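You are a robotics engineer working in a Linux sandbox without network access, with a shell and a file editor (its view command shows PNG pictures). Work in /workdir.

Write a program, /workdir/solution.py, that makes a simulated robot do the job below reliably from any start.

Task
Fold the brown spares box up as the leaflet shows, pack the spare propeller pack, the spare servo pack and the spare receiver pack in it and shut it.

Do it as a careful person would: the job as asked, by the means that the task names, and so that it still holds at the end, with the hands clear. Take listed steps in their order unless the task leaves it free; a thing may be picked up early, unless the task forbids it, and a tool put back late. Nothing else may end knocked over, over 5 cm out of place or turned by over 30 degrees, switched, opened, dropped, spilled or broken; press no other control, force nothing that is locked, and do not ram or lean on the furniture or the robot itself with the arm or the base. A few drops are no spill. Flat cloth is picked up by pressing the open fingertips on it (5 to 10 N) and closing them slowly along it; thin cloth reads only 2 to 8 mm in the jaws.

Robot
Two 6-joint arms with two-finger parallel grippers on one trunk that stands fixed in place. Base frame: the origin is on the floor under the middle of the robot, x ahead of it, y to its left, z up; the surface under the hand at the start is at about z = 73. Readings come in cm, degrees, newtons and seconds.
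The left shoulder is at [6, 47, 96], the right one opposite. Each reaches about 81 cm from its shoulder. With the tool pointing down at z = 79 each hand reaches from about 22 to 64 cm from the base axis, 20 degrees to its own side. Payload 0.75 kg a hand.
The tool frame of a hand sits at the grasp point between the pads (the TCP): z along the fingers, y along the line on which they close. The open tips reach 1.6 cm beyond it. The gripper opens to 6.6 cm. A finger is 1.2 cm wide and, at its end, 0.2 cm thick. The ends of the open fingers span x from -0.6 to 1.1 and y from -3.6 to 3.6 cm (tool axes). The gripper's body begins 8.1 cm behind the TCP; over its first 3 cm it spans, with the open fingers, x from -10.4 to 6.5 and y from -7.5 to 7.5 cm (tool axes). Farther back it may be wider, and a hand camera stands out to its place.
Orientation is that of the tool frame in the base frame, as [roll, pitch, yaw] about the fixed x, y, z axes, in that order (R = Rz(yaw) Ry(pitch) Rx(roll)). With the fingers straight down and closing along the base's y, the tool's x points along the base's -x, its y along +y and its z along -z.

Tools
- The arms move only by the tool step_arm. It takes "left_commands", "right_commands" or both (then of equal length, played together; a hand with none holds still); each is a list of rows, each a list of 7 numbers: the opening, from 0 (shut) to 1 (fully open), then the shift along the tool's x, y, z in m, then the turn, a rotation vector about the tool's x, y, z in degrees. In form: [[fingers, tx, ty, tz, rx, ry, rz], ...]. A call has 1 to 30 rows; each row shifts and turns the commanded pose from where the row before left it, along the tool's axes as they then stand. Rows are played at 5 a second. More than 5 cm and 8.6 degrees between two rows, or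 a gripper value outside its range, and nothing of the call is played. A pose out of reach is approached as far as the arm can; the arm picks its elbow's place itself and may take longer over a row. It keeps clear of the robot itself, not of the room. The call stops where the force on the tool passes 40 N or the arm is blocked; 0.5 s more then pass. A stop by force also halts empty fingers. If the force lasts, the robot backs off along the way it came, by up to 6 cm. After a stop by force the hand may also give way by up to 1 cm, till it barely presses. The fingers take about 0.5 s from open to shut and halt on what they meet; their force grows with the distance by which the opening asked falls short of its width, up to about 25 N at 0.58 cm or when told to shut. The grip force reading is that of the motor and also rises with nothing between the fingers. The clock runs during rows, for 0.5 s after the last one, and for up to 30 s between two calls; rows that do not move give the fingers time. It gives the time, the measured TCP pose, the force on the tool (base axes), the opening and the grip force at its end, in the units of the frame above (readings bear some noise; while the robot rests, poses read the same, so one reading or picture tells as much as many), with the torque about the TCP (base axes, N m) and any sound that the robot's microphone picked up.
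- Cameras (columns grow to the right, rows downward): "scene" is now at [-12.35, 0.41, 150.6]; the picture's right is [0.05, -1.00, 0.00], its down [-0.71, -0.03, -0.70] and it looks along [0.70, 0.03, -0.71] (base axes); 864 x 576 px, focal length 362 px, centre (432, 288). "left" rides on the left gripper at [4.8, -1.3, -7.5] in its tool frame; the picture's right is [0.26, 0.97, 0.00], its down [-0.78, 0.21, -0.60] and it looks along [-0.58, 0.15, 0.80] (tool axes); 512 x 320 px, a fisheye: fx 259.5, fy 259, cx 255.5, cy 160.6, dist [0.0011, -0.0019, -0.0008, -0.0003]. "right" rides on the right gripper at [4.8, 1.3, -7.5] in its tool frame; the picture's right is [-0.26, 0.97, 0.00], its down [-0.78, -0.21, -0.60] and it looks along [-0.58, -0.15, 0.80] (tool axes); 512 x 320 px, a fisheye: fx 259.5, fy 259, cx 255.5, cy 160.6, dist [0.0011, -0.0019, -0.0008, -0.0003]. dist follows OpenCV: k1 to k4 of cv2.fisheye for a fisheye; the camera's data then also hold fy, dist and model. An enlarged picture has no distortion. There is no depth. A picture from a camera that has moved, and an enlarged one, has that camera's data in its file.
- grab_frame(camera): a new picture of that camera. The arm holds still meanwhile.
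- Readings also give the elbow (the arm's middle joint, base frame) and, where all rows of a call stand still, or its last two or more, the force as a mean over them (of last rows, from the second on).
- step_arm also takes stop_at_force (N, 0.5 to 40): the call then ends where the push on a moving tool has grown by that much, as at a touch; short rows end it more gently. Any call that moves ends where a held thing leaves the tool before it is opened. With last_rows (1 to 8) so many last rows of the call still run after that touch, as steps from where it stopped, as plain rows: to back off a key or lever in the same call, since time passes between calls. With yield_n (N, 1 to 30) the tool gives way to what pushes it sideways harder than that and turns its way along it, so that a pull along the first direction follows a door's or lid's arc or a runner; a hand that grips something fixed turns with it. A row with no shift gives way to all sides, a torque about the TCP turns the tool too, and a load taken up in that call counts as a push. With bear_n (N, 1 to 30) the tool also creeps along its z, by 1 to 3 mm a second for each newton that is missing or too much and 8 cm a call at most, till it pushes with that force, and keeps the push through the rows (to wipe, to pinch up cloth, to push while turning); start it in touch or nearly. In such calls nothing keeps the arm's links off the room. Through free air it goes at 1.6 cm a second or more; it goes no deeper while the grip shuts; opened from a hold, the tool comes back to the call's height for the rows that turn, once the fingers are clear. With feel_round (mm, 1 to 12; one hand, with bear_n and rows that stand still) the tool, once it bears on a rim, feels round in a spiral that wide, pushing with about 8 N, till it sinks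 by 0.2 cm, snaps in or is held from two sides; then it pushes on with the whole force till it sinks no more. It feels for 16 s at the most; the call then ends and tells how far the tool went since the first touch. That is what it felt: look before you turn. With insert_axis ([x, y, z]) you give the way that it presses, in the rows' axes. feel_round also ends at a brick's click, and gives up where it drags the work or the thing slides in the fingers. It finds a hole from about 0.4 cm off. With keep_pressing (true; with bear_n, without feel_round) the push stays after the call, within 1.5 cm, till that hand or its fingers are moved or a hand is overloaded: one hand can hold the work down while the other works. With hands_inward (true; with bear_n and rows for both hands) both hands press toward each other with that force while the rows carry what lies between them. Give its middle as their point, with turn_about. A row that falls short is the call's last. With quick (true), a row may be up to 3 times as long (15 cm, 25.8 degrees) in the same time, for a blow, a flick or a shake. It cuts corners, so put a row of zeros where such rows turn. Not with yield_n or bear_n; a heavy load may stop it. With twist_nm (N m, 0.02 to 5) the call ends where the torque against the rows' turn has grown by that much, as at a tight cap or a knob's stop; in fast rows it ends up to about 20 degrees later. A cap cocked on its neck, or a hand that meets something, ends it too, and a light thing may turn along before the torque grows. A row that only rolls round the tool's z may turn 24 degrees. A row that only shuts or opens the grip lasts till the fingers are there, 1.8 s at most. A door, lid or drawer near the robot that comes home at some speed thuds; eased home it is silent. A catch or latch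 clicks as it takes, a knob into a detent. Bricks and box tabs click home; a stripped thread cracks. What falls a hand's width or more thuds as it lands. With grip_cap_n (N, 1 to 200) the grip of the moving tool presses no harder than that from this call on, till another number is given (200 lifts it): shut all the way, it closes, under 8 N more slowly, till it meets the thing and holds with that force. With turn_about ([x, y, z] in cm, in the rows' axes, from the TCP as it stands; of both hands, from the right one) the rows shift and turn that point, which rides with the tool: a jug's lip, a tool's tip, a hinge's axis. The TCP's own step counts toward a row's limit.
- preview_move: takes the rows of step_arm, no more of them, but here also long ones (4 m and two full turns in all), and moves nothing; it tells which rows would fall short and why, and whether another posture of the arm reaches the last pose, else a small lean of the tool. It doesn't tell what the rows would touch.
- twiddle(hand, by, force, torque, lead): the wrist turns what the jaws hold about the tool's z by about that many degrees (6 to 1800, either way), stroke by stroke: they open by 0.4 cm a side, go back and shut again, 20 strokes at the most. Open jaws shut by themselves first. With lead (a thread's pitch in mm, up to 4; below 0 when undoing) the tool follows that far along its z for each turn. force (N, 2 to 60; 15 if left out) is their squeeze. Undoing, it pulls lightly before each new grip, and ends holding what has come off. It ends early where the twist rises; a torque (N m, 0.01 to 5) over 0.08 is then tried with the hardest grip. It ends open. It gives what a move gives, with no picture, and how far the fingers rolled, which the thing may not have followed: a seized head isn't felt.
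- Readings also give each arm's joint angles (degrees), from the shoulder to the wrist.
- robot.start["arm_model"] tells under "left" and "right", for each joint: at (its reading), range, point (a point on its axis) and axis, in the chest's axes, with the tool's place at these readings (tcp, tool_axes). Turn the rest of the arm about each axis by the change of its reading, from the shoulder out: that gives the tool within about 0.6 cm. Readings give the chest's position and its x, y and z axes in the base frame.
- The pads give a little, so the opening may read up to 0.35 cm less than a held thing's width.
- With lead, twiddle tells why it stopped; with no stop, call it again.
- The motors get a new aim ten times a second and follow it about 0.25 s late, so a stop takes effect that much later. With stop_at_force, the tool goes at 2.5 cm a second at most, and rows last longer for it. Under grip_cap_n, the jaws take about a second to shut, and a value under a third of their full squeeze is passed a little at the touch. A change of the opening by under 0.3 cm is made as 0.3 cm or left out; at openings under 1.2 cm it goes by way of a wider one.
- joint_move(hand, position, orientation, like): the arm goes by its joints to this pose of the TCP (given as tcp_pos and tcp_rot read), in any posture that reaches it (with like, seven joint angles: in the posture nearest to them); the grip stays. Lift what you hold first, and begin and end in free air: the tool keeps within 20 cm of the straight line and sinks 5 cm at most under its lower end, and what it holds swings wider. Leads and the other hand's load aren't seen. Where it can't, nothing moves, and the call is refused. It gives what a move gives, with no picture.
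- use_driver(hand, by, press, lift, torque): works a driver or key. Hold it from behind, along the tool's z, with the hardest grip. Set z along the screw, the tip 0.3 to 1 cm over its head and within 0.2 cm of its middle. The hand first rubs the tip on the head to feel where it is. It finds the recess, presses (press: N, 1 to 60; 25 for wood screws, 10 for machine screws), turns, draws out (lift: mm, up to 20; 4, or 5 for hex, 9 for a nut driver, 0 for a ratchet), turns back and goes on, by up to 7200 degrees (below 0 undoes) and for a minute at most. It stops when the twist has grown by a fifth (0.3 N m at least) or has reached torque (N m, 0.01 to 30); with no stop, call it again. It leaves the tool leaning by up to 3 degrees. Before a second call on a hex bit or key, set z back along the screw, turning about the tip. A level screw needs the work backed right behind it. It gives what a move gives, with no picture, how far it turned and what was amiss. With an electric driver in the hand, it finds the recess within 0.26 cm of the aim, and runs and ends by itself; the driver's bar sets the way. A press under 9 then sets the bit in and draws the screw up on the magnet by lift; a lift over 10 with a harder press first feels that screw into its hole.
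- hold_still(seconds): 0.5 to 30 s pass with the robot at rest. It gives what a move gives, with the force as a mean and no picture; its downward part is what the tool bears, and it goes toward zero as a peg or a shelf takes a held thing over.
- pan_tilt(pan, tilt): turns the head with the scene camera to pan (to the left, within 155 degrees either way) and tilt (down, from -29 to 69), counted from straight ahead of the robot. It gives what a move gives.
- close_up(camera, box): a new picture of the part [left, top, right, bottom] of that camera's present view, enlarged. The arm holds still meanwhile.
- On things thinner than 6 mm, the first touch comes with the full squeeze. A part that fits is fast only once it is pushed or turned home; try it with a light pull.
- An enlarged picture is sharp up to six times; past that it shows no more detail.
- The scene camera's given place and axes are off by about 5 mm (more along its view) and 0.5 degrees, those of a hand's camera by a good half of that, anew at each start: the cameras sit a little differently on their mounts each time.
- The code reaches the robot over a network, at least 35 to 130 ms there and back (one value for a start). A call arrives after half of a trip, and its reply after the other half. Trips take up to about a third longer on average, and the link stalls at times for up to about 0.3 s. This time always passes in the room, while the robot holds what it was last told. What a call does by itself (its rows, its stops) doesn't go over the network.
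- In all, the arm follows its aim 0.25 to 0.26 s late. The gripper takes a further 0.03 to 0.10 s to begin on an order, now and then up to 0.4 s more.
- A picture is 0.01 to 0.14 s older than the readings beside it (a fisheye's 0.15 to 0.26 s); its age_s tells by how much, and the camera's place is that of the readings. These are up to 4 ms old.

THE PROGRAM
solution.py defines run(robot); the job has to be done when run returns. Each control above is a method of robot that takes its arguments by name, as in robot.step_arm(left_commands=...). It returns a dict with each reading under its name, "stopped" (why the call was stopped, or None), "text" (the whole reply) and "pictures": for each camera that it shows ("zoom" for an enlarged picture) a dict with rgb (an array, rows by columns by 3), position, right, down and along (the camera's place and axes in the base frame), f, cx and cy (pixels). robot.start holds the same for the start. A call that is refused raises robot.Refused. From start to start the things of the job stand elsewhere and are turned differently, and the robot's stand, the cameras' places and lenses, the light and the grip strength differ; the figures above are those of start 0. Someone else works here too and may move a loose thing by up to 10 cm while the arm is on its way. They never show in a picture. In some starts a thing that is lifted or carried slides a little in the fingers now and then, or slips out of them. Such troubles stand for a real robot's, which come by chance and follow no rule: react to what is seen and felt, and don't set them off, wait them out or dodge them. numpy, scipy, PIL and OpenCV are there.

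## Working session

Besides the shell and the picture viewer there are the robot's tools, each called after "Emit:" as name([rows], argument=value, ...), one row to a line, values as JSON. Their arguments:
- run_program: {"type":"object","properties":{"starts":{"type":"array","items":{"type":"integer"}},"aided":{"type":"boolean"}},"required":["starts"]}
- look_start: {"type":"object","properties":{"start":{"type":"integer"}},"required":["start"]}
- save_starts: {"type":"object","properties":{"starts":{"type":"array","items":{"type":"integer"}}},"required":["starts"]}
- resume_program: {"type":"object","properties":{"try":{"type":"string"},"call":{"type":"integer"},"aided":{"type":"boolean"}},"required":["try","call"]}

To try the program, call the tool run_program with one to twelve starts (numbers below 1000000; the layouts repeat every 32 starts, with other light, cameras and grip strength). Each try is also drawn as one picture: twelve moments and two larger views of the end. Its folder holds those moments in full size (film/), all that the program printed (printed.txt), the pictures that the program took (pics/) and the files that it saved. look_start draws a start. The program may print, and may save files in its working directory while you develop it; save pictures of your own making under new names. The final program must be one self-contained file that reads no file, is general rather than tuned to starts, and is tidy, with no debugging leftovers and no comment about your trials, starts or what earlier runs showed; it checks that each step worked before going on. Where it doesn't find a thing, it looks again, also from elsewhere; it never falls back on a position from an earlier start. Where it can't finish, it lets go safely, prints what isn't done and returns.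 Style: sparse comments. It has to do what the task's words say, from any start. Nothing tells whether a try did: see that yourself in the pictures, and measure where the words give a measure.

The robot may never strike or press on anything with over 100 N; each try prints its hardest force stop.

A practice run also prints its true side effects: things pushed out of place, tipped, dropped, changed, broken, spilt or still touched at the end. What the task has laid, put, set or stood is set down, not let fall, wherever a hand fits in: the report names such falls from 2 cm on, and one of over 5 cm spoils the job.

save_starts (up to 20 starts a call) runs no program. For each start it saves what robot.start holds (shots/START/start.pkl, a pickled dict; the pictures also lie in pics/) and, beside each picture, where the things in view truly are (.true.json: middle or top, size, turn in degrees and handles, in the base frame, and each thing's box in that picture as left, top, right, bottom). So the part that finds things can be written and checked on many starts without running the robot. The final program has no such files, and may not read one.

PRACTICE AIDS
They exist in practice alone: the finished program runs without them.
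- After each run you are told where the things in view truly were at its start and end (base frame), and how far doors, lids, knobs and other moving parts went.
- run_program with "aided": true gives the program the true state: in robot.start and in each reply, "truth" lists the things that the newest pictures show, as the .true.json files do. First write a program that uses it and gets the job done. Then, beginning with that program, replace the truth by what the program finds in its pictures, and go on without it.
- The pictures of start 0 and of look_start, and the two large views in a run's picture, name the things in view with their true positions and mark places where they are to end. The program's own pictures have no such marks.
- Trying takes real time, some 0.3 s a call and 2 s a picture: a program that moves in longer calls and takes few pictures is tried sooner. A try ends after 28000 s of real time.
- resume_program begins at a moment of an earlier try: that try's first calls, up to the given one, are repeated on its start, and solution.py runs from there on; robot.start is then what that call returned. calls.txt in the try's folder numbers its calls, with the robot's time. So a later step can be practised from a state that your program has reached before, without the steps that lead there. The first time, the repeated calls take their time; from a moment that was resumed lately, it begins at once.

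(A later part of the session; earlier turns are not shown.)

```bash
cd /workdir && cat src/h_pack.py
```

```text
SEATS = {1: {'servo': (3.3, -3, 90), 'receiver': (-3.3, -3, 90), 'propeller': (-.4, 4.6, 0)},
         -1: {'servo': (-3.3, 3.8, 90), 'receiver': (3.3, 3.8, 90), 'propeller': (-.4, -3.6, 0)}}
WITHIN_WINGS = 7.6, 7.9
LID_SCANS = [[dict(back=back, lid=whole - back) for whole in np.arange(15, 114, 1.5) for back in np.interp(whole, (0, 33, 92), (0, 33, 50)) + np.array([-5, 0, 5])] +
             [dict(back=88., lid=lid) for lid in np.arange(70, 96, 1.5)], span('flap', 0, 54) + span('flap', 72, 90)]


def distance_to(mask):
    return cv2.distanceTransform((mask == 0).astype(np.uint8), cv2.DIST_L2, 5) * CELL


def footprint(things, margin):
    mask = np.zeros(GRID.shape[:2], np.uint8)
    for X in things:
        fill(mask, cv2.convexHull(X[:, :2].astype(np.float32))[:, 0], GRID[0, 0])
    return distance_to(mask) <= margin


def cells(X):
    k = np.clip(np.round((X[..., :2] - GRID[0, 0]) / CELL).astype(int), 0, np.array(GRID.shape[:2]) - 1)
    return k[..., 0], k[..., 1]


def hand_for(job, pack):
    return min(job.rig.hands, key=lambda h: np.linalg.norm(pack.pose[:2] - h.chain.s[:2]))


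def find_pack(job, pack):
    """Looks with the head, then with the arms out of the way, then with each hand over its half of the table."""
    rig = job.rig
    if pack.find(job.overview()):
        return
    job.rest()
    if pack.find(job.overview()) or lay_over(job, pack):
        return
    for h in rig.hands:
        for x, y in ((27, 9), (36, 20), (33, 36)):
            rig.jump(h, **within_reach(h, np.array([x, y * h.side, TABLE + 26]), tool(-UP, [0, 1, 0])))
            if pack.find(job.view_from(h)) or pack.find(job.overview()):
                return
        job.rest(h)
    raise Stuck(f'the {pack.name} pack is not to be seen')


def room(job, tip, R):
    """How far the open hand stays from the card, the leaflet and the robot, and within the table."""
    X = tip + BODY @ R.T
    rim = points(job.box.shape(), RIM_PANEL, RIM[:, 0])
    foot = GRID[job.table.leaflet]
    leaflet = np.linalg.norm((X[:, :2] - (X[:, 2:] - TABLE) * [.2, 0])[:, None] - foot[::7], axis=2).min(initial=9)
    return min(np.linalg.norm(X[:, None] - rim[::3], axis=2).min(), leaflet, X[:, 0].min() - 14.3, 3 - np.linalg.norm(job.inboard(tip, R) - tip) / 2)


def grasps(h, tip, yaw):
    """The two upright tool turns that close across a pack lying at this yaw, if the wrist allows them."""
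    turns = [within_reach(h, tip, tool(-UP, s * rz(np.radians(yaw))[:, 1]), REACH + 1.5)['R'] for s in (1, -1)]
    return sorted((R for R in turns if abs(h.joints(tip, R)[5]) < 2.95), key=lambda R: abs(h.joints(tip, R)[5]))


def way_up(job, h, spot, R, height=9):
    """Waypoints from just over a pack up to that height, stepping in from the table's edge first."""
    return [dict(within_reach(h, tip, R), speed=7) for tip in (spot + 2.9 * UP, job.inboard(spot + 2.9 * UP, R), job.inboard(spot + height * UP, R))]


def way_in(job, h, pack):
    """The clearest straight way that brings the pack within the hand's reach."""
    c, shoulder = pack.axes()[0], h.chain.s * [1, 1, 0] + TABLE * UP
    taken = footprint([*corners(job.box.shape()), *(other.corners() for other in job.packs if other is not pack)], 0)
    clear = np.minimum(distance_to(taken | job.table.leaflet | ~job.table.top), pack.size[0] / 2 + 4)
    ways = [shoulder + 52 * rz(turn) @ unit(c - shoulder) - c for turn in np.linspace(-.3, .3, 13)]
    return max(ways, key=lambda way: clear[cells(c + np.outer(np.linspace(.4, 1, 8), way))].min() - np.linalg.norm(way) / 10)


def stretched(h, tip):
    """The most upright pose in which the shoulder can still bear down on that place."""
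    upright = tool(-UP, np.cross(h.chain.s - tip, UP))
    poses = [within_reach(h, tip, upright, reach) for reach in np.arange(REACH + 3.5, REACH, -.5)]
    return next((pose for pose in poses if h.joints(**pose)[1] < LIMITS[1, 1] - .035), poses[-1])


def slide(job, h, pack, way):
    """Drags the pack that far under a fingertip, which only holds while the tool leans little."""
    c = pack.axes()[0]
    far = np.linalg.norm((h.chain.s - c)[:2])
    contact = unit(way) * np.interp(far, (70, 72), (0, 1.5)) + (pack.size[2] + CARD * in_tray(job, pack)) * UP
    R = stretched(h, c + contact)['R']
    job.travel(h, c + 2 * UP + R @ [pack.size[0] / 3, 0, -10], R)
    if not pack.find(job.view_from(h)) or np.linalg.norm(pack.axes()[0] - c) < 2:
        top = pack.axes()[0] + contact
        job.rig.go(h, [dict(grip=0), stretched(h, top + 4 * UP), dict(stretched(h, top), speed=3), dict(force=-np.interp(far, (50, 60), (5, 10)) * UP), dict(rows=1),
                       dict(within_reach(h, top + way, tool(-UP, R[:, 1])), speed=4), dict(force=NONE), dict(tip=top + way + 12 * UP)])


def lay_over(job, pack):
    """Tips over a pack that has come to stand on its side or end, and tells whether it now lies."""
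    for order in ([0, 2, 1], [1, 2, 0]):
        standing = Pack(pack.name, pack.size[order], pack.channel, job.box, pack.limits)
        if job.table and standing.find(job.overview()) and not in_tray(job, standing):
            c, axes = standing.axes()
            slide(job, hand_for(job, standing), standing, 5 * axes[:, 1] * np.sign((c[:2] - job.box.pose[:2]) @ axes[:2, 1]))
            job.rest()
            return pack.find(job.overview())
    return False


def pick(job, pack):
    """Takes the pack in the nearer hand, and returns that hand."""
    rig = job.rig
    find_pack(job, pack)
    for attempt in range(6):
        h, (c, _) = hand_for(job, pack), pack.axes()
        far = np.linalg.norm((h.chain.s - c)[:2]) > REACH + 1
        if far or (in_tray(job, pack) and attempt % 3 == 2):
            slide(job, h, pack, way_in(job, h, pack) if far and not in_tray(job, pack) else seat(job, pack)[0] - c - CARD * UP)
            find_pack(job, pack)
            continue
        R = max(grasps(h, c + UP, pack.pose[2]), key=lambda R: room(job, c + UP, R))
        job.travel(h, c + 11 * UP + R[:, 0] * pack.size[0] / 3, R)
        rig.go(h, [dict(grip=1, rows=2), dict(rows=1)])
        before = pack.pose
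        if not pack.find(job.view_from(h)):
            find_pack(job, pack)
        c, axes = pack.axes()
        if np.linalg.norm(before[:2] - c[:2]) > 2.5 or abs(axes[:, 1] @ R[:, 1]) < .9 or np.linalg.norm((h.tip - c)[:2]) > 11:
            continue
        R = tool(-UP, axes[:, 1] * np.sign(axes[:, 1] @ R[:, 1]))
        c, grip = (c + CARD * UP, loose(pack)) if in_tray(job, pack) else (c, 1)
        rig.go(h, [dict(grip=grip)] + way_up(job, h, c, R)[::-1])
        job.feel(h, dict(tip=c + .6 * UP, R=R, speed=1.5), stop_at_force=15)
        rig.go(h, [dict(grip=0, rows=3), dict(rows=2)])
        note(job, 'grip', pack.name, h.gap, h.felt, pack.offset_in(job.view_from(h)), true_offset(job, h, pack))
        if holds(h, pack) and abs(pack.offset_in(job.view_from(h))) < 1.5 + attempt / 2:
            job.laden = h
            return h
        rig.go(h, [dict(grip=grip), dict(rows=3)] + way_up(job, h, c, R))
        find_pack(job, pack)
    raise Stuck(f'the {pack.name} pack does not come into the jaws')


def loose(pack):
    return (pack.size[1] + 1.2) / OPEN


def holds(h, pack):
    return abs(h.gap - pack.size[1] + .1) < .5


def lift(job, h, height):
    job.rig.go(h, way_up(job, h, h.tip * [1, 1, 0] + TABLE * UP, h.R, height))


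def set_down(job, h, pack, spot, yaw):
    """Carries the lifted pack level to the spot, and opens once it bears on something."""
    rig, R0, height = job.rig, tool(-UP, h.R[:, 1]), h.tip[2] - TABLE
    R = min(grasps(h, spot + UP, yaw), key=lambda R: abs(h.joints(spot + UP, R)[5] - h.q[5]) / 20 - room(job, spot + 2 * UP, R))
    turn = h.joints(spot + UP, R)[5] - h.q[5] - (h.joints(spot + UP, R)[0] - h.q[0])
    path, start, end = [], h.tip, way_up(job, h, spot, R, height)[-1]['tip']
    for share in np.linspace(0, 1, 13)[1:]:
        S = R0 @ rz(turn * share)
        path.append(within_reach(h, job.inboard(start + (end - start) * share, S), S))
    rig.go(h, path)
    if holds(h, pack):
        spot = spot - R[:, 0] * pack.offset_in(job.view_from(h))
        note(job, 'over', pack.offset_in(job.view_from(h)), true_offset(job, h, pack))
        rig.go(h, way_up(job, h, spot, R, height)[::-1])
        job.feel(h, dict(tip=spot + .6 * UP, R=R, force=-2 * UP, speed=2), stop_at_force=15)
    note(job, 'set', h.gap, h.felt, h.at - h.tip)
    job.laden = None
    if not holds(h, pack):
        raise Stuck(f'the {pack.name} pack has slipped')
    rig.go(h, [dict(grip=loose(pack), rows=2), dict(rows=3), dict(force=NONE)] + way_up(job, h, spot, R, max(11, height)))


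def work_area(job, margin):
    """What the blank and the fingers will sweep."""
    near, start = side_place(job, 1), job.box.pose
    path = [a + (b - a) * share for a, b in ((start, near), (near, FAR_SIDE)) for share in np.linspace(0, 1, 9)] + [BACK_PLACE]
    area = footprint([X for pose in path for X in corners(shape_of(pose, {}))], margin)
    for pose, x, y in ((near, (13, 16), (-7, -2)), (FAR_SIDE, (-16, -13), (-7, -2)), (FAR_SIDE, (-2, 2), (-23, -19)), (BACK_PLACE, (-2, 2), (34, 38.5))):
        area |= footprint([block(x, y, [0]) @ rz(np.radians(pose[2])).T + [*pose[:2], 0]], margin)
    return area


def in_the_way(job, pack, margin=1.4):
    return (work_area(job, margin) & footprint([pack.corners()], 0)).any()


def parking_place(job, pack):
    """The nearest free place within reach, with wide margins if the table allows them."""
    h = hand_for(job, pack)
    spots = GRID[::2, ::2].reshape(-1, 2)
    spots = spots[(np.linalg.norm(spots - h.chain.s[:2], axis=1) < 55.5) & (spots[:, 0] > max(27, job.table.near + 2))]
    others = [other.corners() for other in job.packs if other is not pack]
    for margin in (1.8, 1, .4):
        taken = work_area(job, margin) | footprint(others, 1.5 + margin) | (distance_to(job.table.leaflet) < 4 + 2 * margin)
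        clear, options = distance_to(taken | (distance_to(job.table.top) > 1.8 - margin)), []
        for yaw in (pack.pose[2], 0, 45, 90, 135):
            rim = (block(np.linspace(-.5, .5, 9), (-.5, 0, .5), [0]) * pack.size) @ rz(np.radians(yaw)).T
            gap = clear[cells(spots[:, None] + rim[:, :2])].min(1)
            cost = np.linalg.norm(spots - pack.pose[:2], axis=1) - 12 * np.minimum(gap, 2) + 100 * (gap == 0)
            options.append((cost.min(), *spots[cost.argmin()], yaw))
        cost, *pose = min(options)
        if cost < 60:
            return np.array(pose)
    raise Stuck(f'there is no room for the {pack.name} pack')


def park(job, pack):
    x, y, yaw = parking_place(job, pack)
    h = pick(job, pack)
    lift(job, h, 4)
    set_down(job, h, pack, np.array([x, y, TABLE]), yaw)
    job.rest(h)
    find_pack(job, pack)


def make_room(job):
    for pack in job.packs:
        find_pack(job, pack)
    job.map_table()
    job.long_end = -hand_for(job, job.packs[0]).side
    for pack in job.packs:
        if in_the_way(job, pack):
            park(job, pack)


def in_tray(job, pack, half=9.3):
    P, ex, ey = job.box.frame()
    return bool((np.abs((pack.corners() - P(0, .2)) @ np.c_[ex, ey]) < half).all())


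def clear_away(job):
    """Parks any pack that has been put in the way since it was last seen."""
    for pack in job.packs:
        before = pack.pose[:2]
        if pack.find(job.overview()) and np.linalg.norm(pack.pose[:2] - before) > 2 and in_the_way(job, pack) and not in_tray(job, pack):
            park(job, pack)


def fetch_tray(job):
    if apart(job.box.pose, LID_PLACE) > 3:
        carry(job, LID_PLACE)
    release_tray(job)


def seat(job, pack):
    """The long pack lies at the end of the tray that is toward the hand that brings it."""
    x, y, yaw = SEATS[job.long_end][pack.name]
    return job.box.frame()[0](x, y, CARD), job.box.pose[2] + yaw


def seated(job, pack):
    find_pack(job, pack)
    spot, yaw = seat(job, pack)
    return np.linalg.norm(pack.pose[:2] - spot[:2]) < 1.3 and abs(sincos(pack.pose[2] - yaw)[0]) < .2 and in_tray(job, pack, WITHIN_WINGS)


def stow(job, pack):
    fetch_tray(job)
    job.rest()
    if not seated(job, pack) and in_tray(job, pack):
        slide(job, hand_for(job, pack), pack, seat(job, pack)[0] - pack.axes()[0] - CARD * UP)
        job.rest()
        job.look()
    if seated(job, pack):
        return
    h = pick(job, pack)
    P, _, ey = job.box.frame()
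    over_lid = (h.tip - P(0, 0)) @ ey > 9
    lift(job, h, np.vstack(corners(job.box.shape()))[:, 2].max() - TABLE + 3 if over_lid else 7.2)
    job.look()
    set_down(job, h, pack, *seat(job, pack))
    job.rest(h)
    job.look()
    if not seated(job, pack):
        raise Stuck(f'the {pack.name} pack does not lie in its place')


def opening(box):
    """The lid's slope, 0 when it is shut."""
    return np.degrees(np.arcsin((corners(box.shape())[NAMES.index('flap')][0, 2] - TABLE - 4.85) / 17.3))


def from_back(box, y, z, lean, fy=0, fz=0, speed=6):
    P, _, ey = box.frame()
    return dict(tip=P(0, y, z), R=tool(-ey * tan(lean) - UP, -ey), grip=0, force=fy * ey + fz * UP, speed=speed)


def from_front(box, y, z, fy=0, fz=0, speed=3, lean=47, gap=3.6, finger=1):
    P, _, ey = box.frame()
    return dict(tip=P(0, y, z), R=tool(ey * tan(lean) - UP, -ey), grip=gap / OPEN, finger=finger, force=fy * ey + fz * UP, speed=speed)


def tip_lid(job):
    """Hand B tips the lid over till the wings are in, while A backs the tray."""
    rig, box = job.rig, job.box
    A, B = rig.hands
    front, back = functools.partial(from_front, box), functools.partial(from_back, box)

    def on_lid(slope, lean):
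        sn, cs = sincos(slope)
        return back(9.05 - 5 * cs + .3 * sn, 4.85 + 5 * sn + .3 * cs, lean, -5 * sn, -6 * cs, 4)
    job.approach((A, front(-15, 11)), (B, back(38, 22, 78)))
    rig.move([front(-11.6, 3.3, speed=8, gap=0), front(-10, 3.3, gap=0)], [back(38, 22, 78), back(37, 9.2, 78, speed=10), back(25, 9.2, 78, speed=8)])
    rig.move([dict(rows=6), front(-9.7, 3.3, 2, gap=0)], [back(17.7, 11.2, 78), back(12.7, 11.2, 76), back(9.3, 10.2, 72, -3), dict(rows=1)])
    rig.move([], [on_lid(slope, lean) for slope, lean in ((80, 65), (65, 52), (50, 40), (35, 25), (27, 18))] + [dict(rows=1)])
    rig.move([front(-12, 4, gap=0), front(-16, 8.5, speed=8), front(-15, 13.5, speed=8)])
    aim = 27
    box.angles.update(back=89, lid=69)
    for _ in range(4):
        job.look(A, scans=[span('lid', 45, 84)])
        note(job, 'opening', opening(box), B.felt)
        if abs(opening(box) - 21.5) < 2:
            return
        if opening(box) > 38:
            break
        aim += np.clip(.8 * (21.5 - opening(box)), -6, 6)
        rig.move([], [on_lid(aim, 18), dict(rows=1)])
    raise Stuck('the lid does not come down')


def tuck_flap(job):
    """Hand A takes the lid over by the flap, and steers that in behind the front wall while B backs the tray."""
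    rig, box = job.rig, job.box
    A, B = rig.hands
    front, back = functools.partial(from_front, box), functools.partial(from_back, box)
    P, _, ey = box.frame()
    spot = points(box.shape(), [NAMES.index('flap')], np.array([[0, 33.8, 0]]))[0] - P(0, 0)
    y, z = spot @ ey, spot[2]

    def keep_up(h):
        return h.force + np.clip(3 * (h.tip - h.at) @ ey, -2, 2) * ey
    rig.move([front(y - .5, z + 3, speed=6), front(y - .2, z + .4), front(y + .3, z - .1, 2, -1), dict(rows=1)])
    note(job, 'A on', (y, z), (A.at - A.tip) * 10, A.felt, peek=A)
    rig.move([], [dict(force=NONE), dict(tip=B.tip + 1.5 * UP), back(10.8, 7, 30), back(10.7, 4, 40), back(9.3, 3.8, 40, -3, speed=3), dict(rows=1)])
    for y, z, gap in ((-8.3, z - .1, 3.6), (-7.7, z - .2, 3.6), (-7.5, 9, 3.6), (-7.6, 8.2, 3.5), (-7.7, 7.3, 3.3), (-7.8, 6.3, 2.9), (-7.9, 5.45, 2.5)):
        rig.move([dict(front(y, z, gap=gap), force=keep_up(A)), dict(rows=1)], [dict(force=keep_up(B)), dict(rows=1)])
        note(job, 'tuck', ((A.finger(1) - P(0, 0)) @ ey, A.finger(1)[2] - TABLE, A.force @ ey, -A.felt @ ey, (B.at - P(0, 0)) @ ey, B.force @ ey), peek=True)
    rig.move([front(-6.2, 7.2, 0, -1, lean=lean, gap=gap, finger=-1) for lean, gap in ((38, 2.7), (27, 3.2), (15, 4.5))], [back(9.35, 3.8, 40, -1)])
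    box.angles.update(back=88, lid=84, flap=88)
    job.look(A, scans=[LID_SCANS[0][-18:], LID_SCANS[1]])
    if opening(box) > 12 or box.angles['flap'] < 60:
        raise Stuck('the flap is not inside')


def covered(job, slope):
    """Whether the lid is down to that slope, with no pack in sight under it."""
    view = job.overview()
    return opening(job.box) < slope and job.box.angles['back'] > 70 and not any(pack.find(view) and in_tray(job, pack) for pack in job.packs)


def shut_lid(job):
    rig, box = job.rig, job.box
    front, back = functools.partial(from_front, box, lean=15, gap=4.5, finger=-1), functools.partial(from_back, box)
    if covered(job, 20):
        job.approach((rig.A, front(-6.3, 15)), (rig.B, back(13, 11, 40)))
        rig.move([front(-6.3, 11, speed=6)], [back(10.7, 4, 40), back(9.4, 3.8, 40, -1, speed=3)])
    else:
        for pack in job.packs:
            find_pack(job, pack)
            if not in_tray(job, pack, WITHIN_WINGS):
                stow(job, pack)
        fetch_tray(job)
        tip_lid(job)
        tuck_flap(job)
    rig.move([front(-6.3, 5.1, 0, -3), dict(rows=2), front(-6.3, 5.1, 0, -6), dict(rows=3)])
    note(job, 'down', rig.A.felt, rig.A.finger(-1)[2] - TABLE, peek=True)
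    rig.move([dict(force=NONE), front(-6.5, 8), front(-11, 15, speed=10)], [dict(force=NONE), back(12, 4, 40), back(16, 12, 40)])
    box.angles.update(back=88, lid=92, flap=85)
    job.rest()
    job.look(scans=LID_SCANS)
    if not covered(job, 4):
        raise Stuck('the lid does not stay down')
```

```bash
cd /workdir && head -30 runs/122_start237/log.txt; diff bak/src_115/h_pack.py src/h_pack.py; cat dev/final.py
```

```text
 440 look 36.9,3.6,172 e[-0.3 0.4 0.3] q0.93 fw=89 top=85(+3) iw=94(-3) rw=92 lw=93 flap=52(+2)
 441 find propeller head True true 35.3,-1.1,172 z74.2 tilt0 e[-0.2 0.4 0.6]
 444 find propeller hand True true 35.3,-1.1,172 z74.2 tilt0 e[-0.2 0.1 -0.2]
 447 look 37.9,3.6,172 e[-0.4 0.4 0.2] q0.91 rs=90 ls=91 rbe=91 lbe=91 bw=32
 448 find propeller head True true 36.3,-1.2,172 z74.2 tilt0 e[-0 0.3 1.2]
 449 find propeller head True true 36.3,-1.2,172 z74.2 tilt0 e[-0 0.3 1.2]
 453 find propeller hand True true 36.3,-1.2,172 z74.2 tilt0 e[0.1 0.4 0.1]
 457 grip propeller 3.84 [-3.9 -5 1.9] 0.05 [0 -0.2 -0.5 0] 
 460 look 38.0,3.6,172 e[-0.3 0.4 0.3] q0.90 rfe=90
 464 over 0.15 [0.4 0.3 -0.5 1] 
 466 set 3.84 [-5 -8 4.3] [-0.2 -0.2 -0.2] 
 469 look 37.9,3.6,172 e[-0.4 0.4 0.3] q0.91 lfe=90
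 470 find propeller head True true 37.8,-1.5,-8 z74.2 tilt0 e[-0.2 0.4 0.8]
== 14 pack the propeller pack @470
 471 find servo head True true 37.5,33.3,-78 z74.0 tilt0 e[-0.5 0.4 -1.1]
 472 find servo head True true 37.5,33.3,-78 z74.0 tilt0 e[-0.5 0.4 -1.1]
 473 find servo head True true 37.5,33.3,-78 z74.0 tilt0 e[-0.5 0.3 -1.3]
 477 find servo hand True true 37.5,33.3,-78 z74.0 tilt0 e[-0.6 0.3 0.5]
 481 grip servo 4.35 [-0.7 0.5 3.8] -0.00 [-0.5 0.5 -0.5 0] 
 487 over -0.00 [-0.4 0.1 -0.4 0] 
 489 set 4.35 [-0.4 1.1 6] [-0.3 -0 -0] 
 492 look 37.4,3.8,173 e[-0.4 0.4 1.1] q0.91 
 493 find servo head True true 34.4,6.8,-98 z74.3 tilt0 e[-0.2 0.4 1.2]
== 15 pack the servo pack @493
 494 find receiver head True true 55.9,35.5,129 z74.0 tilt0 e[-0.4 0.6 1.6]
 495 find receiver head True true 55.9,35.5,129 z74.0 tilt0 e[-0.4 0.6 1.6]
 496 find receiver head True true 55.9,35.5,129 z74.0 tilt0 e[-0.4 0.6 1.6]
 500 find receiver hand True true 55.9,35.5,129 z74.0 tilt0 e[-0.8 0.7 0.7]
 504 grip receiver 0.00 [-1.4 0.2 1.3] 0 [4.4 -5.4 -0.6 0] 
 506 find receiver head True true 48.1,36.3,141 z74.0 tilt0 e[-0.4 0.5 1.3]
3,4c3,5
< SEATS = {1: {'servo': (3.3, -3, 90), 'receiver': (-3.3, -3, 90), 'propeller': (0, 4.6, 0)},
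<          -1: {'servo': (-3.3, 3.8, 90), 'receiver': (3.3, 3.8, 90), 'propeller': (0, -3.6, 0)}}
---
> SEATS = {1: {'servo': (3.3, -3, 90), 'receiver': (-3.3, -3, 90), 'propeller': (-.4, 4.6, 0)},
>          -1: {'servo': (-3.3, 3.8, 90), 'receiver': (3.3, 3.8, 90), 'propeller': (-.4, -3.6, 0)}}
> WITHIN_WINGS = 7.6, 7.9
98c99
<         standing = Pack(pack.name, pack.size[order], pack.channel, pack.limits)
---
>         standing = Pack(pack.name, pack.size[order], pack.channel, job.box, pack.limits)
114c115
<         if far or (in_tray(job, pack) and attempt % 2 == 0):
---
>         if far or (in_tray(job, pack) and attempt % 3 == 2):
256c257
<     return np.linalg.norm(pack.pose[:2] - spot[:2]) < 1.3 and abs(sincos(pack.pose[2] - yaw)[0]) < .2
---
>     return np.linalg.norm(pack.pose[:2] - spot[:2]) < 1.3 and abs(sincos(pack.pose[2] - yaw)[0]) < .2 and in_tray(job, pack, WITHIN_WINGS)
261a263,266
>     if not seated(job, pack) and in_tray(job, pack):
>         slide(job, hand_for(job, pack), pack, seat(job, pack)[0] - pack.axes()[0] - CARD * UP)
>         job.rest()
>         job.look()
358c363
<             if not in_tray(job, pack, 7.9):
---
>             if not in_tray(job, pack, WITHIN_WINGS):
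import ast, glob, re, builtins
src = ''.join(open(f).read() for f in sorted(glob.glob('/workdir/src/*.py')))
src = ''.join(l for l in src.splitlines(True) if not re.match(r'\s*(note\(|log = |log\.append\()', l))
open('/workdir/solution.py', 'w').write(src)
tree = ast.parse(src)
loads = [n.id for n in ast.walk(tree) if isinstance(n, ast.Name) and isinstance(n.ctx, ast.Load)]
attrs = {n.attr for n in ast.walk(tree) if isinstance(n, ast.Attribute) and isinstance(n.ctx, ast.Load)}
stores = {n.id for n in ast.walk(tree) if isinstance(n, ast.Name) and isinstance(n.ctx, ast.Store)} | {n.name for n in ast.walk(tree) if isinstance(n, (ast.FunctionDef, ast.ClassDef, ast.ExceptHandler))} | {n.arg for n in ast.walk(tree) if isinstance(n, ast.arg)}
print('undefined', set(loads) - stores - set(dir(builtins)))
print('unused attrs', {n.attr for n in ast.walk(tree) if isinstance(n, ast.Attribute) and isinstance(n.ctx, ast.Store)} - attrs)
for n in ast.walk(tree):
    if isinstance(n, (ast.FunctionDef, ast.ClassDef)) and n.name not in loads and n.name not in attrs and not n.name.startswith('__'):
        print('unused def', n.name)
    if isinstance(n, ast.FunctionDef):
        used = {m.id for m in ast.walk(n) if isinstance(m, ast.Name) and isinstance(m.ctx, ast.Load)}
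        un = ({m.id for m in ast.walk(n) if isinstance(m, ast.Name) and isinstance(m.ctx, ast.Store)} | {a.arg for a in n.args.args}) - used - {'_', 'self'}
        if un: print('unused in', n.name, un)
print('unused globals', {m.id for n in tree.body if isinstance(n, ast.Assign) for m in ast.walk(n) if isinstance(m, ast.Name) and isinstance(m.ctx, ast.Store)} - set(loads))
print(len(src.splitlines()), 'lines')
```

```bash
cd /workdir && cat src/a_kin.py src/b_motion.py src/c_blank.py
```

```text
"""Folds a roll-end tuck-top box from its flat blank, packs three packs in it and shuts it.

A jointed model of the blank is fitted to the pictures before and after each fold. Units: cm, degrees, newtons; joints in radians."""
import contextlib
import functools
import itertools
import re

import cv2
import numpy as np
from scipy.spatial.transform import Rotation as Rot

UPPER, FORE, HAND, BEND = 30.585, 30.0, 19.97, np.radians(11.23)
TOOL = np.array([[0, 0, 1.], [0, 1, 0], [-1, 0, 0]])
LIMITS = np.radians([[-175, 175], [-104, 70], [2, 178], [-175, 175], [-105, 126], [-175, 175]])


def rx(a):
    c, s = np.cos(a), np.sin(a)
    return np.array([[1, 0, 0], [0, c, -s], [0, s, c]])


def ry(a):
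    c, s = np.cos(a), np.sin(a)
    return np.array([[c, 0, s], [0, 1, 0], [-s, 0, c]])


def rz(a):
    c, s = np.cos(a), np.sin(a)
    return np.array([[c, -s, 0], [s, c, 0], [0, 0, 1]])


def wrap(a):
    return (a + np.pi) % (2 * np.pi) - np.pi


class Chain:
    """Kinematics of one arm."""

    def __init__(self, shoulder):
        self.s = np.array(shoulder, float)

    def fk(self, q, jac=False):
        A = rz(q[0])
        elbow = self.s + A @ ry(q[1] + BEND) @ [0, 0, UPPER]
        B = A @ ry(q[1] + q[2] - np.pi / 2)
        wrist = elbow + B[:, 0] * FORE
        C = B @ rx(q[3])
        D = C @ ry(q[4])
        p = wrist + D[:, 0] * HAND
        R = D @ rx(q[5]) @ TOOL
        if not jac:
            return p, R
        axes = np.array([[0, 0, 1], A[:, 1], A[:, 1], B[:, 0], C[:, 1], D[:, 0]])
        pts = np.array([self.s, self.s, elbow, wrist, wrist, wrist])
        return p, R, np.vstack([np.cross(axes, p - pts).T, axes.T])

    def ik(self, p, R, near=None):
        w = p - R[:, 2] * HAND - self.s
        d = np.linalg.norm(w)
        if d > UPPER + FORE - 0.02:
            return None
        q0 = np.arctan2(w[1], w[0])
        up = np.arctan2(w[2], np.hypot(w[0], w[1]))
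        a = np.arccos((UPPER ** 2 + d * d - FORE ** 2) / (2 * UPPER * d))
        b = np.arccos((FORE ** 2 + d * d - UPPER ** 2) / (2 * FORE * d))
        q1 = np.pi / 2 - up - a - BEND
        q2 = b - up - q1 + np.pi / 2
        M = (rz(q0) @ ry(b - up)).T @ R @ TOOL.T
        q4 = np.arccos(np.clip(M[0, 0], -1, 1))
        q3, q5 = np.arctan2(M[1, 0], -M[2, 0]), np.arctan2(M[0, 1], M[0, 2])
        q = np.array([q0, q1, q2, q3, q4, q5])
        if near is not None:
            f = np.array([q0, q1, q2, wrap(q3 + np.pi), -q4, wrap(q5 + np.pi)])
            if np.abs(f - near).sum() < np.abs(q - near).sum():
                return f
        return q


TIP, JAW, OPEN = np.array([0.25, 0, 1.6]), 3.3, 6.6
STIFF = np.array([72, 225, 240, 58, 85, 20])
UP, NONE = np.array([0, 0, 1.]), np.zeros(3)


class Stuck(Exception):
    pass


def unit(v):
    return np.asarray(v, float) / np.linalg.norm(v)


def tan(degrees):
    return np.tan(np.radians(degrees))


def sincos(degrees):
    return np.sin(np.radians(degrees)), np.cos(np.radians(degrees))


def spin(axis, degrees):
    return Rot.from_rotvec(unit(axis) * np.radians(degrees)).as_matrix()


def tool(along, across):
    z = unit(along)
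    y = unit(np.asarray(across, float) - z * (z @ across))
    return np.c_[np.cross(y, z), y, z]


def turn_between(A, B):
    return Rot.from_matrix(A.T @ B).as_rotvec()


class Hand:
    """Plans in true fingertip poses; commands allow for joint offsets, sag, friction and a wanted push."""

    def __init__(self, side, name):
        self.side, self.name = side, name
        self.chain = Chain([6, 47 * side, 96])
        self.signs = np.array([-side, 1, 1, -side, 1, -side])
        self.fix = np.zeros(15)  # shift and turn of the camera, joint offsets, shift of the shoulder
        self.cmd = self.tip = self.R = self.q = None
        self.lead, self.force, self.grip = np.zeros(6), NONE, 1.0

    def corrected(self, q, p, R, fix):
        (p0, R0), (p1, R1) = self.chain.fk(q), self.chain.fk(q + np.radians(fix[6:12]))
        return p1 + fix[12:] + R1 @ R0.T @ (p - p0), R1 @ R0.T @ R

    def joints(self, tip, R, near=None):
        q = self.chain.ik(tip - R @ TIP - self.fix[12:], R, near)
        if q is None:
            raise Stuck(f'the {self.name} hand cannot reach {np.round(tip)}')
        return q - np.radians(self.fix[6:12])

    def finger(self, which):
        return self.at + self.facing[:, 1] * which * self.gap / 2

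    def mechanics(self, q, finger=0):
        """Each joint's sag, the dead band of its friction, and its turn under a newton on the fingertip."""
        _, R, J = self.chain.fk(q, True)
        lever = J[2] + np.cross(J[3:].T, -12 * R[:, 2])[:, 2]
        give = (J[:3].T + np.cross(J[3:].T, R @ (TIP + [0, finger * self.gap / 2, 0]))) / 100 / STIFF[:, None]
        return np.radians(lever * [0, .025, .016, .1, .06, 0]), np.radians([.27, .014 * abs(lever[1]), .34, .12, .15, .12]), give

    def pressure(self, finger=0):
        """The fingertip's push, from the joints' lag; unlike the force reading, it trusts the joints with little friction."""
        sag, band, give = self.mechanics(self.now, finger)
        lag = self.chain.ik(*self.cmd, self.now) - sag - self.lead - self.now
        return np.linalg.lstsq(give / (band[:, None] + .001), lag / (band + .001), rcond=None)[0]

    def command(self, q, force):
        sag, band, give = self.mechanics(q)
        self.lead = np.clip(self.lead + 4 * (q - self.q), -band, band)
        self.q = q
        aim = q + sag + self.lead + give @ force
        if (aim < LIMITS[:, 0]).any() or (aim > LIMITS[:, 1]).any():
            raise Stuck(f'the {self.name} arm is at the end of a joint')
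        return self.chain.fk(aim)

    def restart(self, q, tip, R):
        self.q, self.tip, self.R, self.lead, self.force = q, tip, R, np.zeros(6), NONE
        self.cmd = self.command(q, NONE)

    def rows(self, path):
        out = []
        for w in path:
            R, force, grip = w.get('R', self.R), w.get('force', self.force), w.get('grip', self.grip)
            tip = w.get('tip', self.tip) - R[:, 1] * w.get('finger', 0) * JAW * grip
            t0, R0, f0, g0 = self.tip, self.R, self.force, self.grip
            turn = turn_between(R0, R)
            n = max(np.linalg.norm(tip - t0) * 5 / w.get('speed', 10), np.degrees(np.linalg.norm(turn)) / 6.5,
                    np.linalg.norm(force - f0) / 3, w.get('rows', 1))
            for s in np.linspace(0, 1, int(np.ceil(n - 1e-6)) + 1)[1:]:
                q = self.joints(t0 + (tip - t0) * s, R0 @ Rot.from_rotvec(turn * s).as_matrix(), self.q)
                out.append((g0 + (grip - g0) * s, *self.command(q, f0 + (force - f0) * s)))
            self.tip, self.R, self.force, self.grip = tip, R, force, grip
        return out


def relative_rows(start, poses, flip):
    rows, (p0, R0) = [], start
    for grip, p, R in poses:
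        step, turn = p - p0, turn_between(R0, R)
        m = int(np.ceil(max(np.linalg.norm(step) / 4.8, np.degrees(np.linalg.norm(turn)) / 8.4, 1e-6)))
        for _ in range(m):
            shift, roll = flip @ R0.T @ step / m / 100, flip[1, 1] * flip @ np.degrees(turn / m)
            rows.append([float(v) for v in (np.clip(grip, 0, 1), *shift, *roll)])
            R0 = R0 @ Rot.from_rotvec(turn / m).as_matrix()
        p0 = p
    return rows


class Rig:
    """Hand A works at the front of the box, B at the lid. With mirrored, left and right swap."""

    def __init__(self, robot, reply, mirrored=False):
        self.robot, self.clicks = robot, 0
        self.flip = np.diag([1., -1 if mirrored else 1, 1])
        self.hands = self.A, self.B = [Hand(side, 'left' if side * self.flip[1, 1] > 0 else 'right') for side in (1, -1)]
        self.head, self.last = np.zeros(6), reply
        self.sync()

    def call(self, control, **arguments):
        try:
            reply = getattr(self.robot, control)(**arguments)
        except self.robot.Refused as refusal:
            raise Stuck(f'{control} was refused: {refusal}') from None
        self.clicks += reply['text'].count('click')
        if 'left_tcp_pos' in reply:
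            self.read(reply)
        return reply

    def read(self, reply):
        self.last, M = reply, self.flip
        for h in self.hands:
            h.now = np.radians(np.delete(reply[h.name + '_joint angles'], 2)) * h.signs
            R = M @ Rot.from_euler('xyz', reply[h.name + '_tcp_rot'], degrees=True).as_matrix() @ M
            p, h.facing = h.corrected(h.now, M @ reply[h.name + '_tcp_pos'], R, h.fix)
            h.at, h.gap = p + h.facing @ TIP, reply[h.name + '_finger_gap']
            h.felt = M @ reply.get(h.name + '_mean force', reply[h.name + '_wrist_force'])

    def sync(self):
        self.read(self.last)
        for h in self.hands:
            h.restart(h.now, h.at, h.facing)

    def jump(self, h, tip, R):
        h.restart(h.joints(tip, R), tip, R)
        (p, R), M = h.cmd, self.flip
        reply = self.call('joint_move', hand=h.name, position=(M @ p).tolist(), orientation=Rot.from_matrix(M @ R @ M).as_euler('xyz', degrees=True).tolist(),
                          like=np.insert(np.degrees(h.q) * h.signs, 2, 0).tolist())
        if reply['stopped']:
            raise Stuck(reply['stopped'])

    def move(self, a=(), b=(), **options):
        poses = {h: h.rows(path) for h, path in zip(self.hands, (a, b)) if len(path) or h.force.any()}
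        n = max(map(len, poses.values()))
        for h, p in poses.items():
            p += [p[-1] if p else (h.grip, *h.cmd)] * (n - len(p))
        k = 0
        while k < n:
            for size in range(min(30, n - k), 0, -1):
                rows = {h: relative_rows(h.cmd, p[k:k + size], self.flip) for h, p in poses.items()}
                count = max(map(len, rows.values()))
                if count <= 30:
                    break
            reply = self.call('step_arm', **{h.name + '_commands': r + [[r[-1][0]] + [0] * 6] * (count - len(r)) for h, r in rows.items()}, **options)
            stopped = reply['stopped'] or next((line for line in reply['text'].splitlines() if 'out of reach' in line), '')
            if 'left the tool' in stopped:
                for h in poses:
                    h.cmd = h.chain.fk(h.now + h.mechanics(h.now)[0])
                k += max(1, min(size, int(re.search(r'row (\d+)', stopped)[1])) - 1)
            elif stopped:
                raise Stuck(stopped)
            else:
                k += size
                for h, p in poses.items():
                    h.cmd = p[k - 1][1:]

    def go(self, h, path, **options):
        self.move(*((path, ()) if h is self.A else ((), path)), **options)


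TABLE, CARD = 73.0, 0.3


def blank_panels():
    """name: (parent, a point of the crease, its axis, outline), in the flat blank's axes: x to the right, y to the lid."""
    X, Y = np.eye(3)[:2]

    def both(*half):
        return [*half, *((-x, y) for x, y in half[::-1])]
    panels = {
        'base': (None, None, None, both((8.65, -9.15), (8.65, 9.15))),
        'front': ('base', (0, -9.15), -X, both((8.8, -13.85), (8.8, -9.15))),
        'top': ('front', (0, -13.85), -X, both((8.5, -14.55), (8.5, -13.85))),
        'inner': ('top', (0, -14.55), -X, both((3.15, -19.15), (3.3, -19.45), (6.3, -19.45), (6.45, -19.15), (8.1, -19.15), (8.4, -14.55))),
        'back': ('base', (0, 9.15), X, both((8.65, 9.15), (8.65, 13.85))),
        'lid': ('back', (0, 13.85), X, both((8.25, 13.85), (8.25, 31.15))),
        'flap': ('lid', (0, 31.15), X, both((7.7, 31.15), (6.55, 34.9)))}
    for s in (1, -1):
        for name, parent, point, axis, outline in (
                ('side', 'base', (8.65, 0), -s * Y, [(8.65, -8.85), (13.4, -8.85), (13.4, 8.8), (8.65, 8.8)]),
                ('front ear', ('side', s), (0, -8.85), -X, [(8.9, -14.92), (12.1, -14.92), (13.15, -12.9), (13.15, -8.85), (8.9, -8.85)]),
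                ('back ear', ('side', s), (0, 8.8), X, [(9, 8.8), (13.17, 8.8), (13.17, 12.25), (12.15, 14.15), (9, 14.15)]),
                ('wing', 'lid', (8.25, 0), -s * Y, [(8.25, 14.45), (9.05, 14.6), (9.85, 15.15), (10.95, 16.45), (12.1, 18.6), (12.1, 28.9), (8.25, 30.3)])):
            panels[name, s] = (parent, (point[0] * s, point[1]), axis, [(x * s, y) for x, y in outline[::s]])
    return panels


def rim_samples(step=.55):
    rows = []
    for k, outline in enumerate(OUTLINES):
        for a, b in zip(outline, np.roll(outline, -1, 0)):
            length, t = np.linalg.norm(b - a), unit(b - a)
            n = round(length / step) if length > .5 else 0
            rows += [(k, *(a + (b - a) * (i + .5) / n), CARD / 2, *t, 0, t[1], -t[0], 0, 0, 0, 1) for i in range(n)]
    rows = np.array(rows)
    return rows[:, 0].astype(int), rows[:, 1:].reshape(-1, 4, 3)


PANELS = blank_panels()
NAMES = list(PANELS)
OUTLINES = [np.array(panel[3], float) for panel in PANELS.values()]
RIM_PANEL, RIM = rim_samples()  # for each sample: point, tangent, outward normal, face normal


def shape_of(pose, angles):
    """Each panel's turn and shift, for the base at pose (x, y, yaw) and the creases at these angles."""
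    placed = {'base': (rz(np.radians(pose[2])), np.array([pose[0], pose[1], TABLE]))}
    for name in NAMES[1:]:
        parent, point, axis, _ = PANELS[name]
        R, t = placed[parent]
        S, c = (rx(np.radians(angles.get(name, 0)) * axis[0]) if axis[0] else ry(np.radians(angles.get(name, 0)) * axis[1])), np.array([*point, CARD / 2])
        placed[name] = (R @ S, t + R @ (c - S @ c))
    return [np.array(part) for part in zip(*placed.values())]


def points(shape, panel, local):
    return np.einsum('nij,nj->ni', shape[0][panel], local) + shape[1][panel]


def corners(shape):
    return [np.c_[outline, np.full(len(outline), CARD / 2)] @ R.T + t for outline, R, t in zip(OUTLINES, *shape)]


def inside(outline, xy):
    (xa, ya), (xb, yb) = outline.T[..., None], np.roll(outline, -1, 0).T[..., None]
    x, y = xy.T
    return (((ya > y) != (yb > y)) & (x < xa + (y - ya) * (xb - xa) / (yb - ya + 1e-12))).sum(0) % 2 == 1


def cast(shape, eye, X):
    """How far beyond X each ray from the eye first meets card."""
    far = np.linalg.norm(X - eye, axis=1)
    depth = np.full(len(X), np.inf)
    for outline, R, t in zip(OUTLINES, *shape):
        o, d = (eye - t) @ R, (X - eye) @ R / far[:, None]
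        for z in (0, CARD / 2, CARD):
            s = (z - o[2]) / (d[:, 2] + 1e-12)
            xy = o[:2] + d[:, :2] * s[:, None]
            near = np.flatnonzero((s > 0) & (s < depth) & (xy > outline.min(0)).all(1) & (xy < outline.max(0)).all(1))
            near = near[inside(outline, xy[near])]
            depth[near] = s[near]
    return depth - far
```

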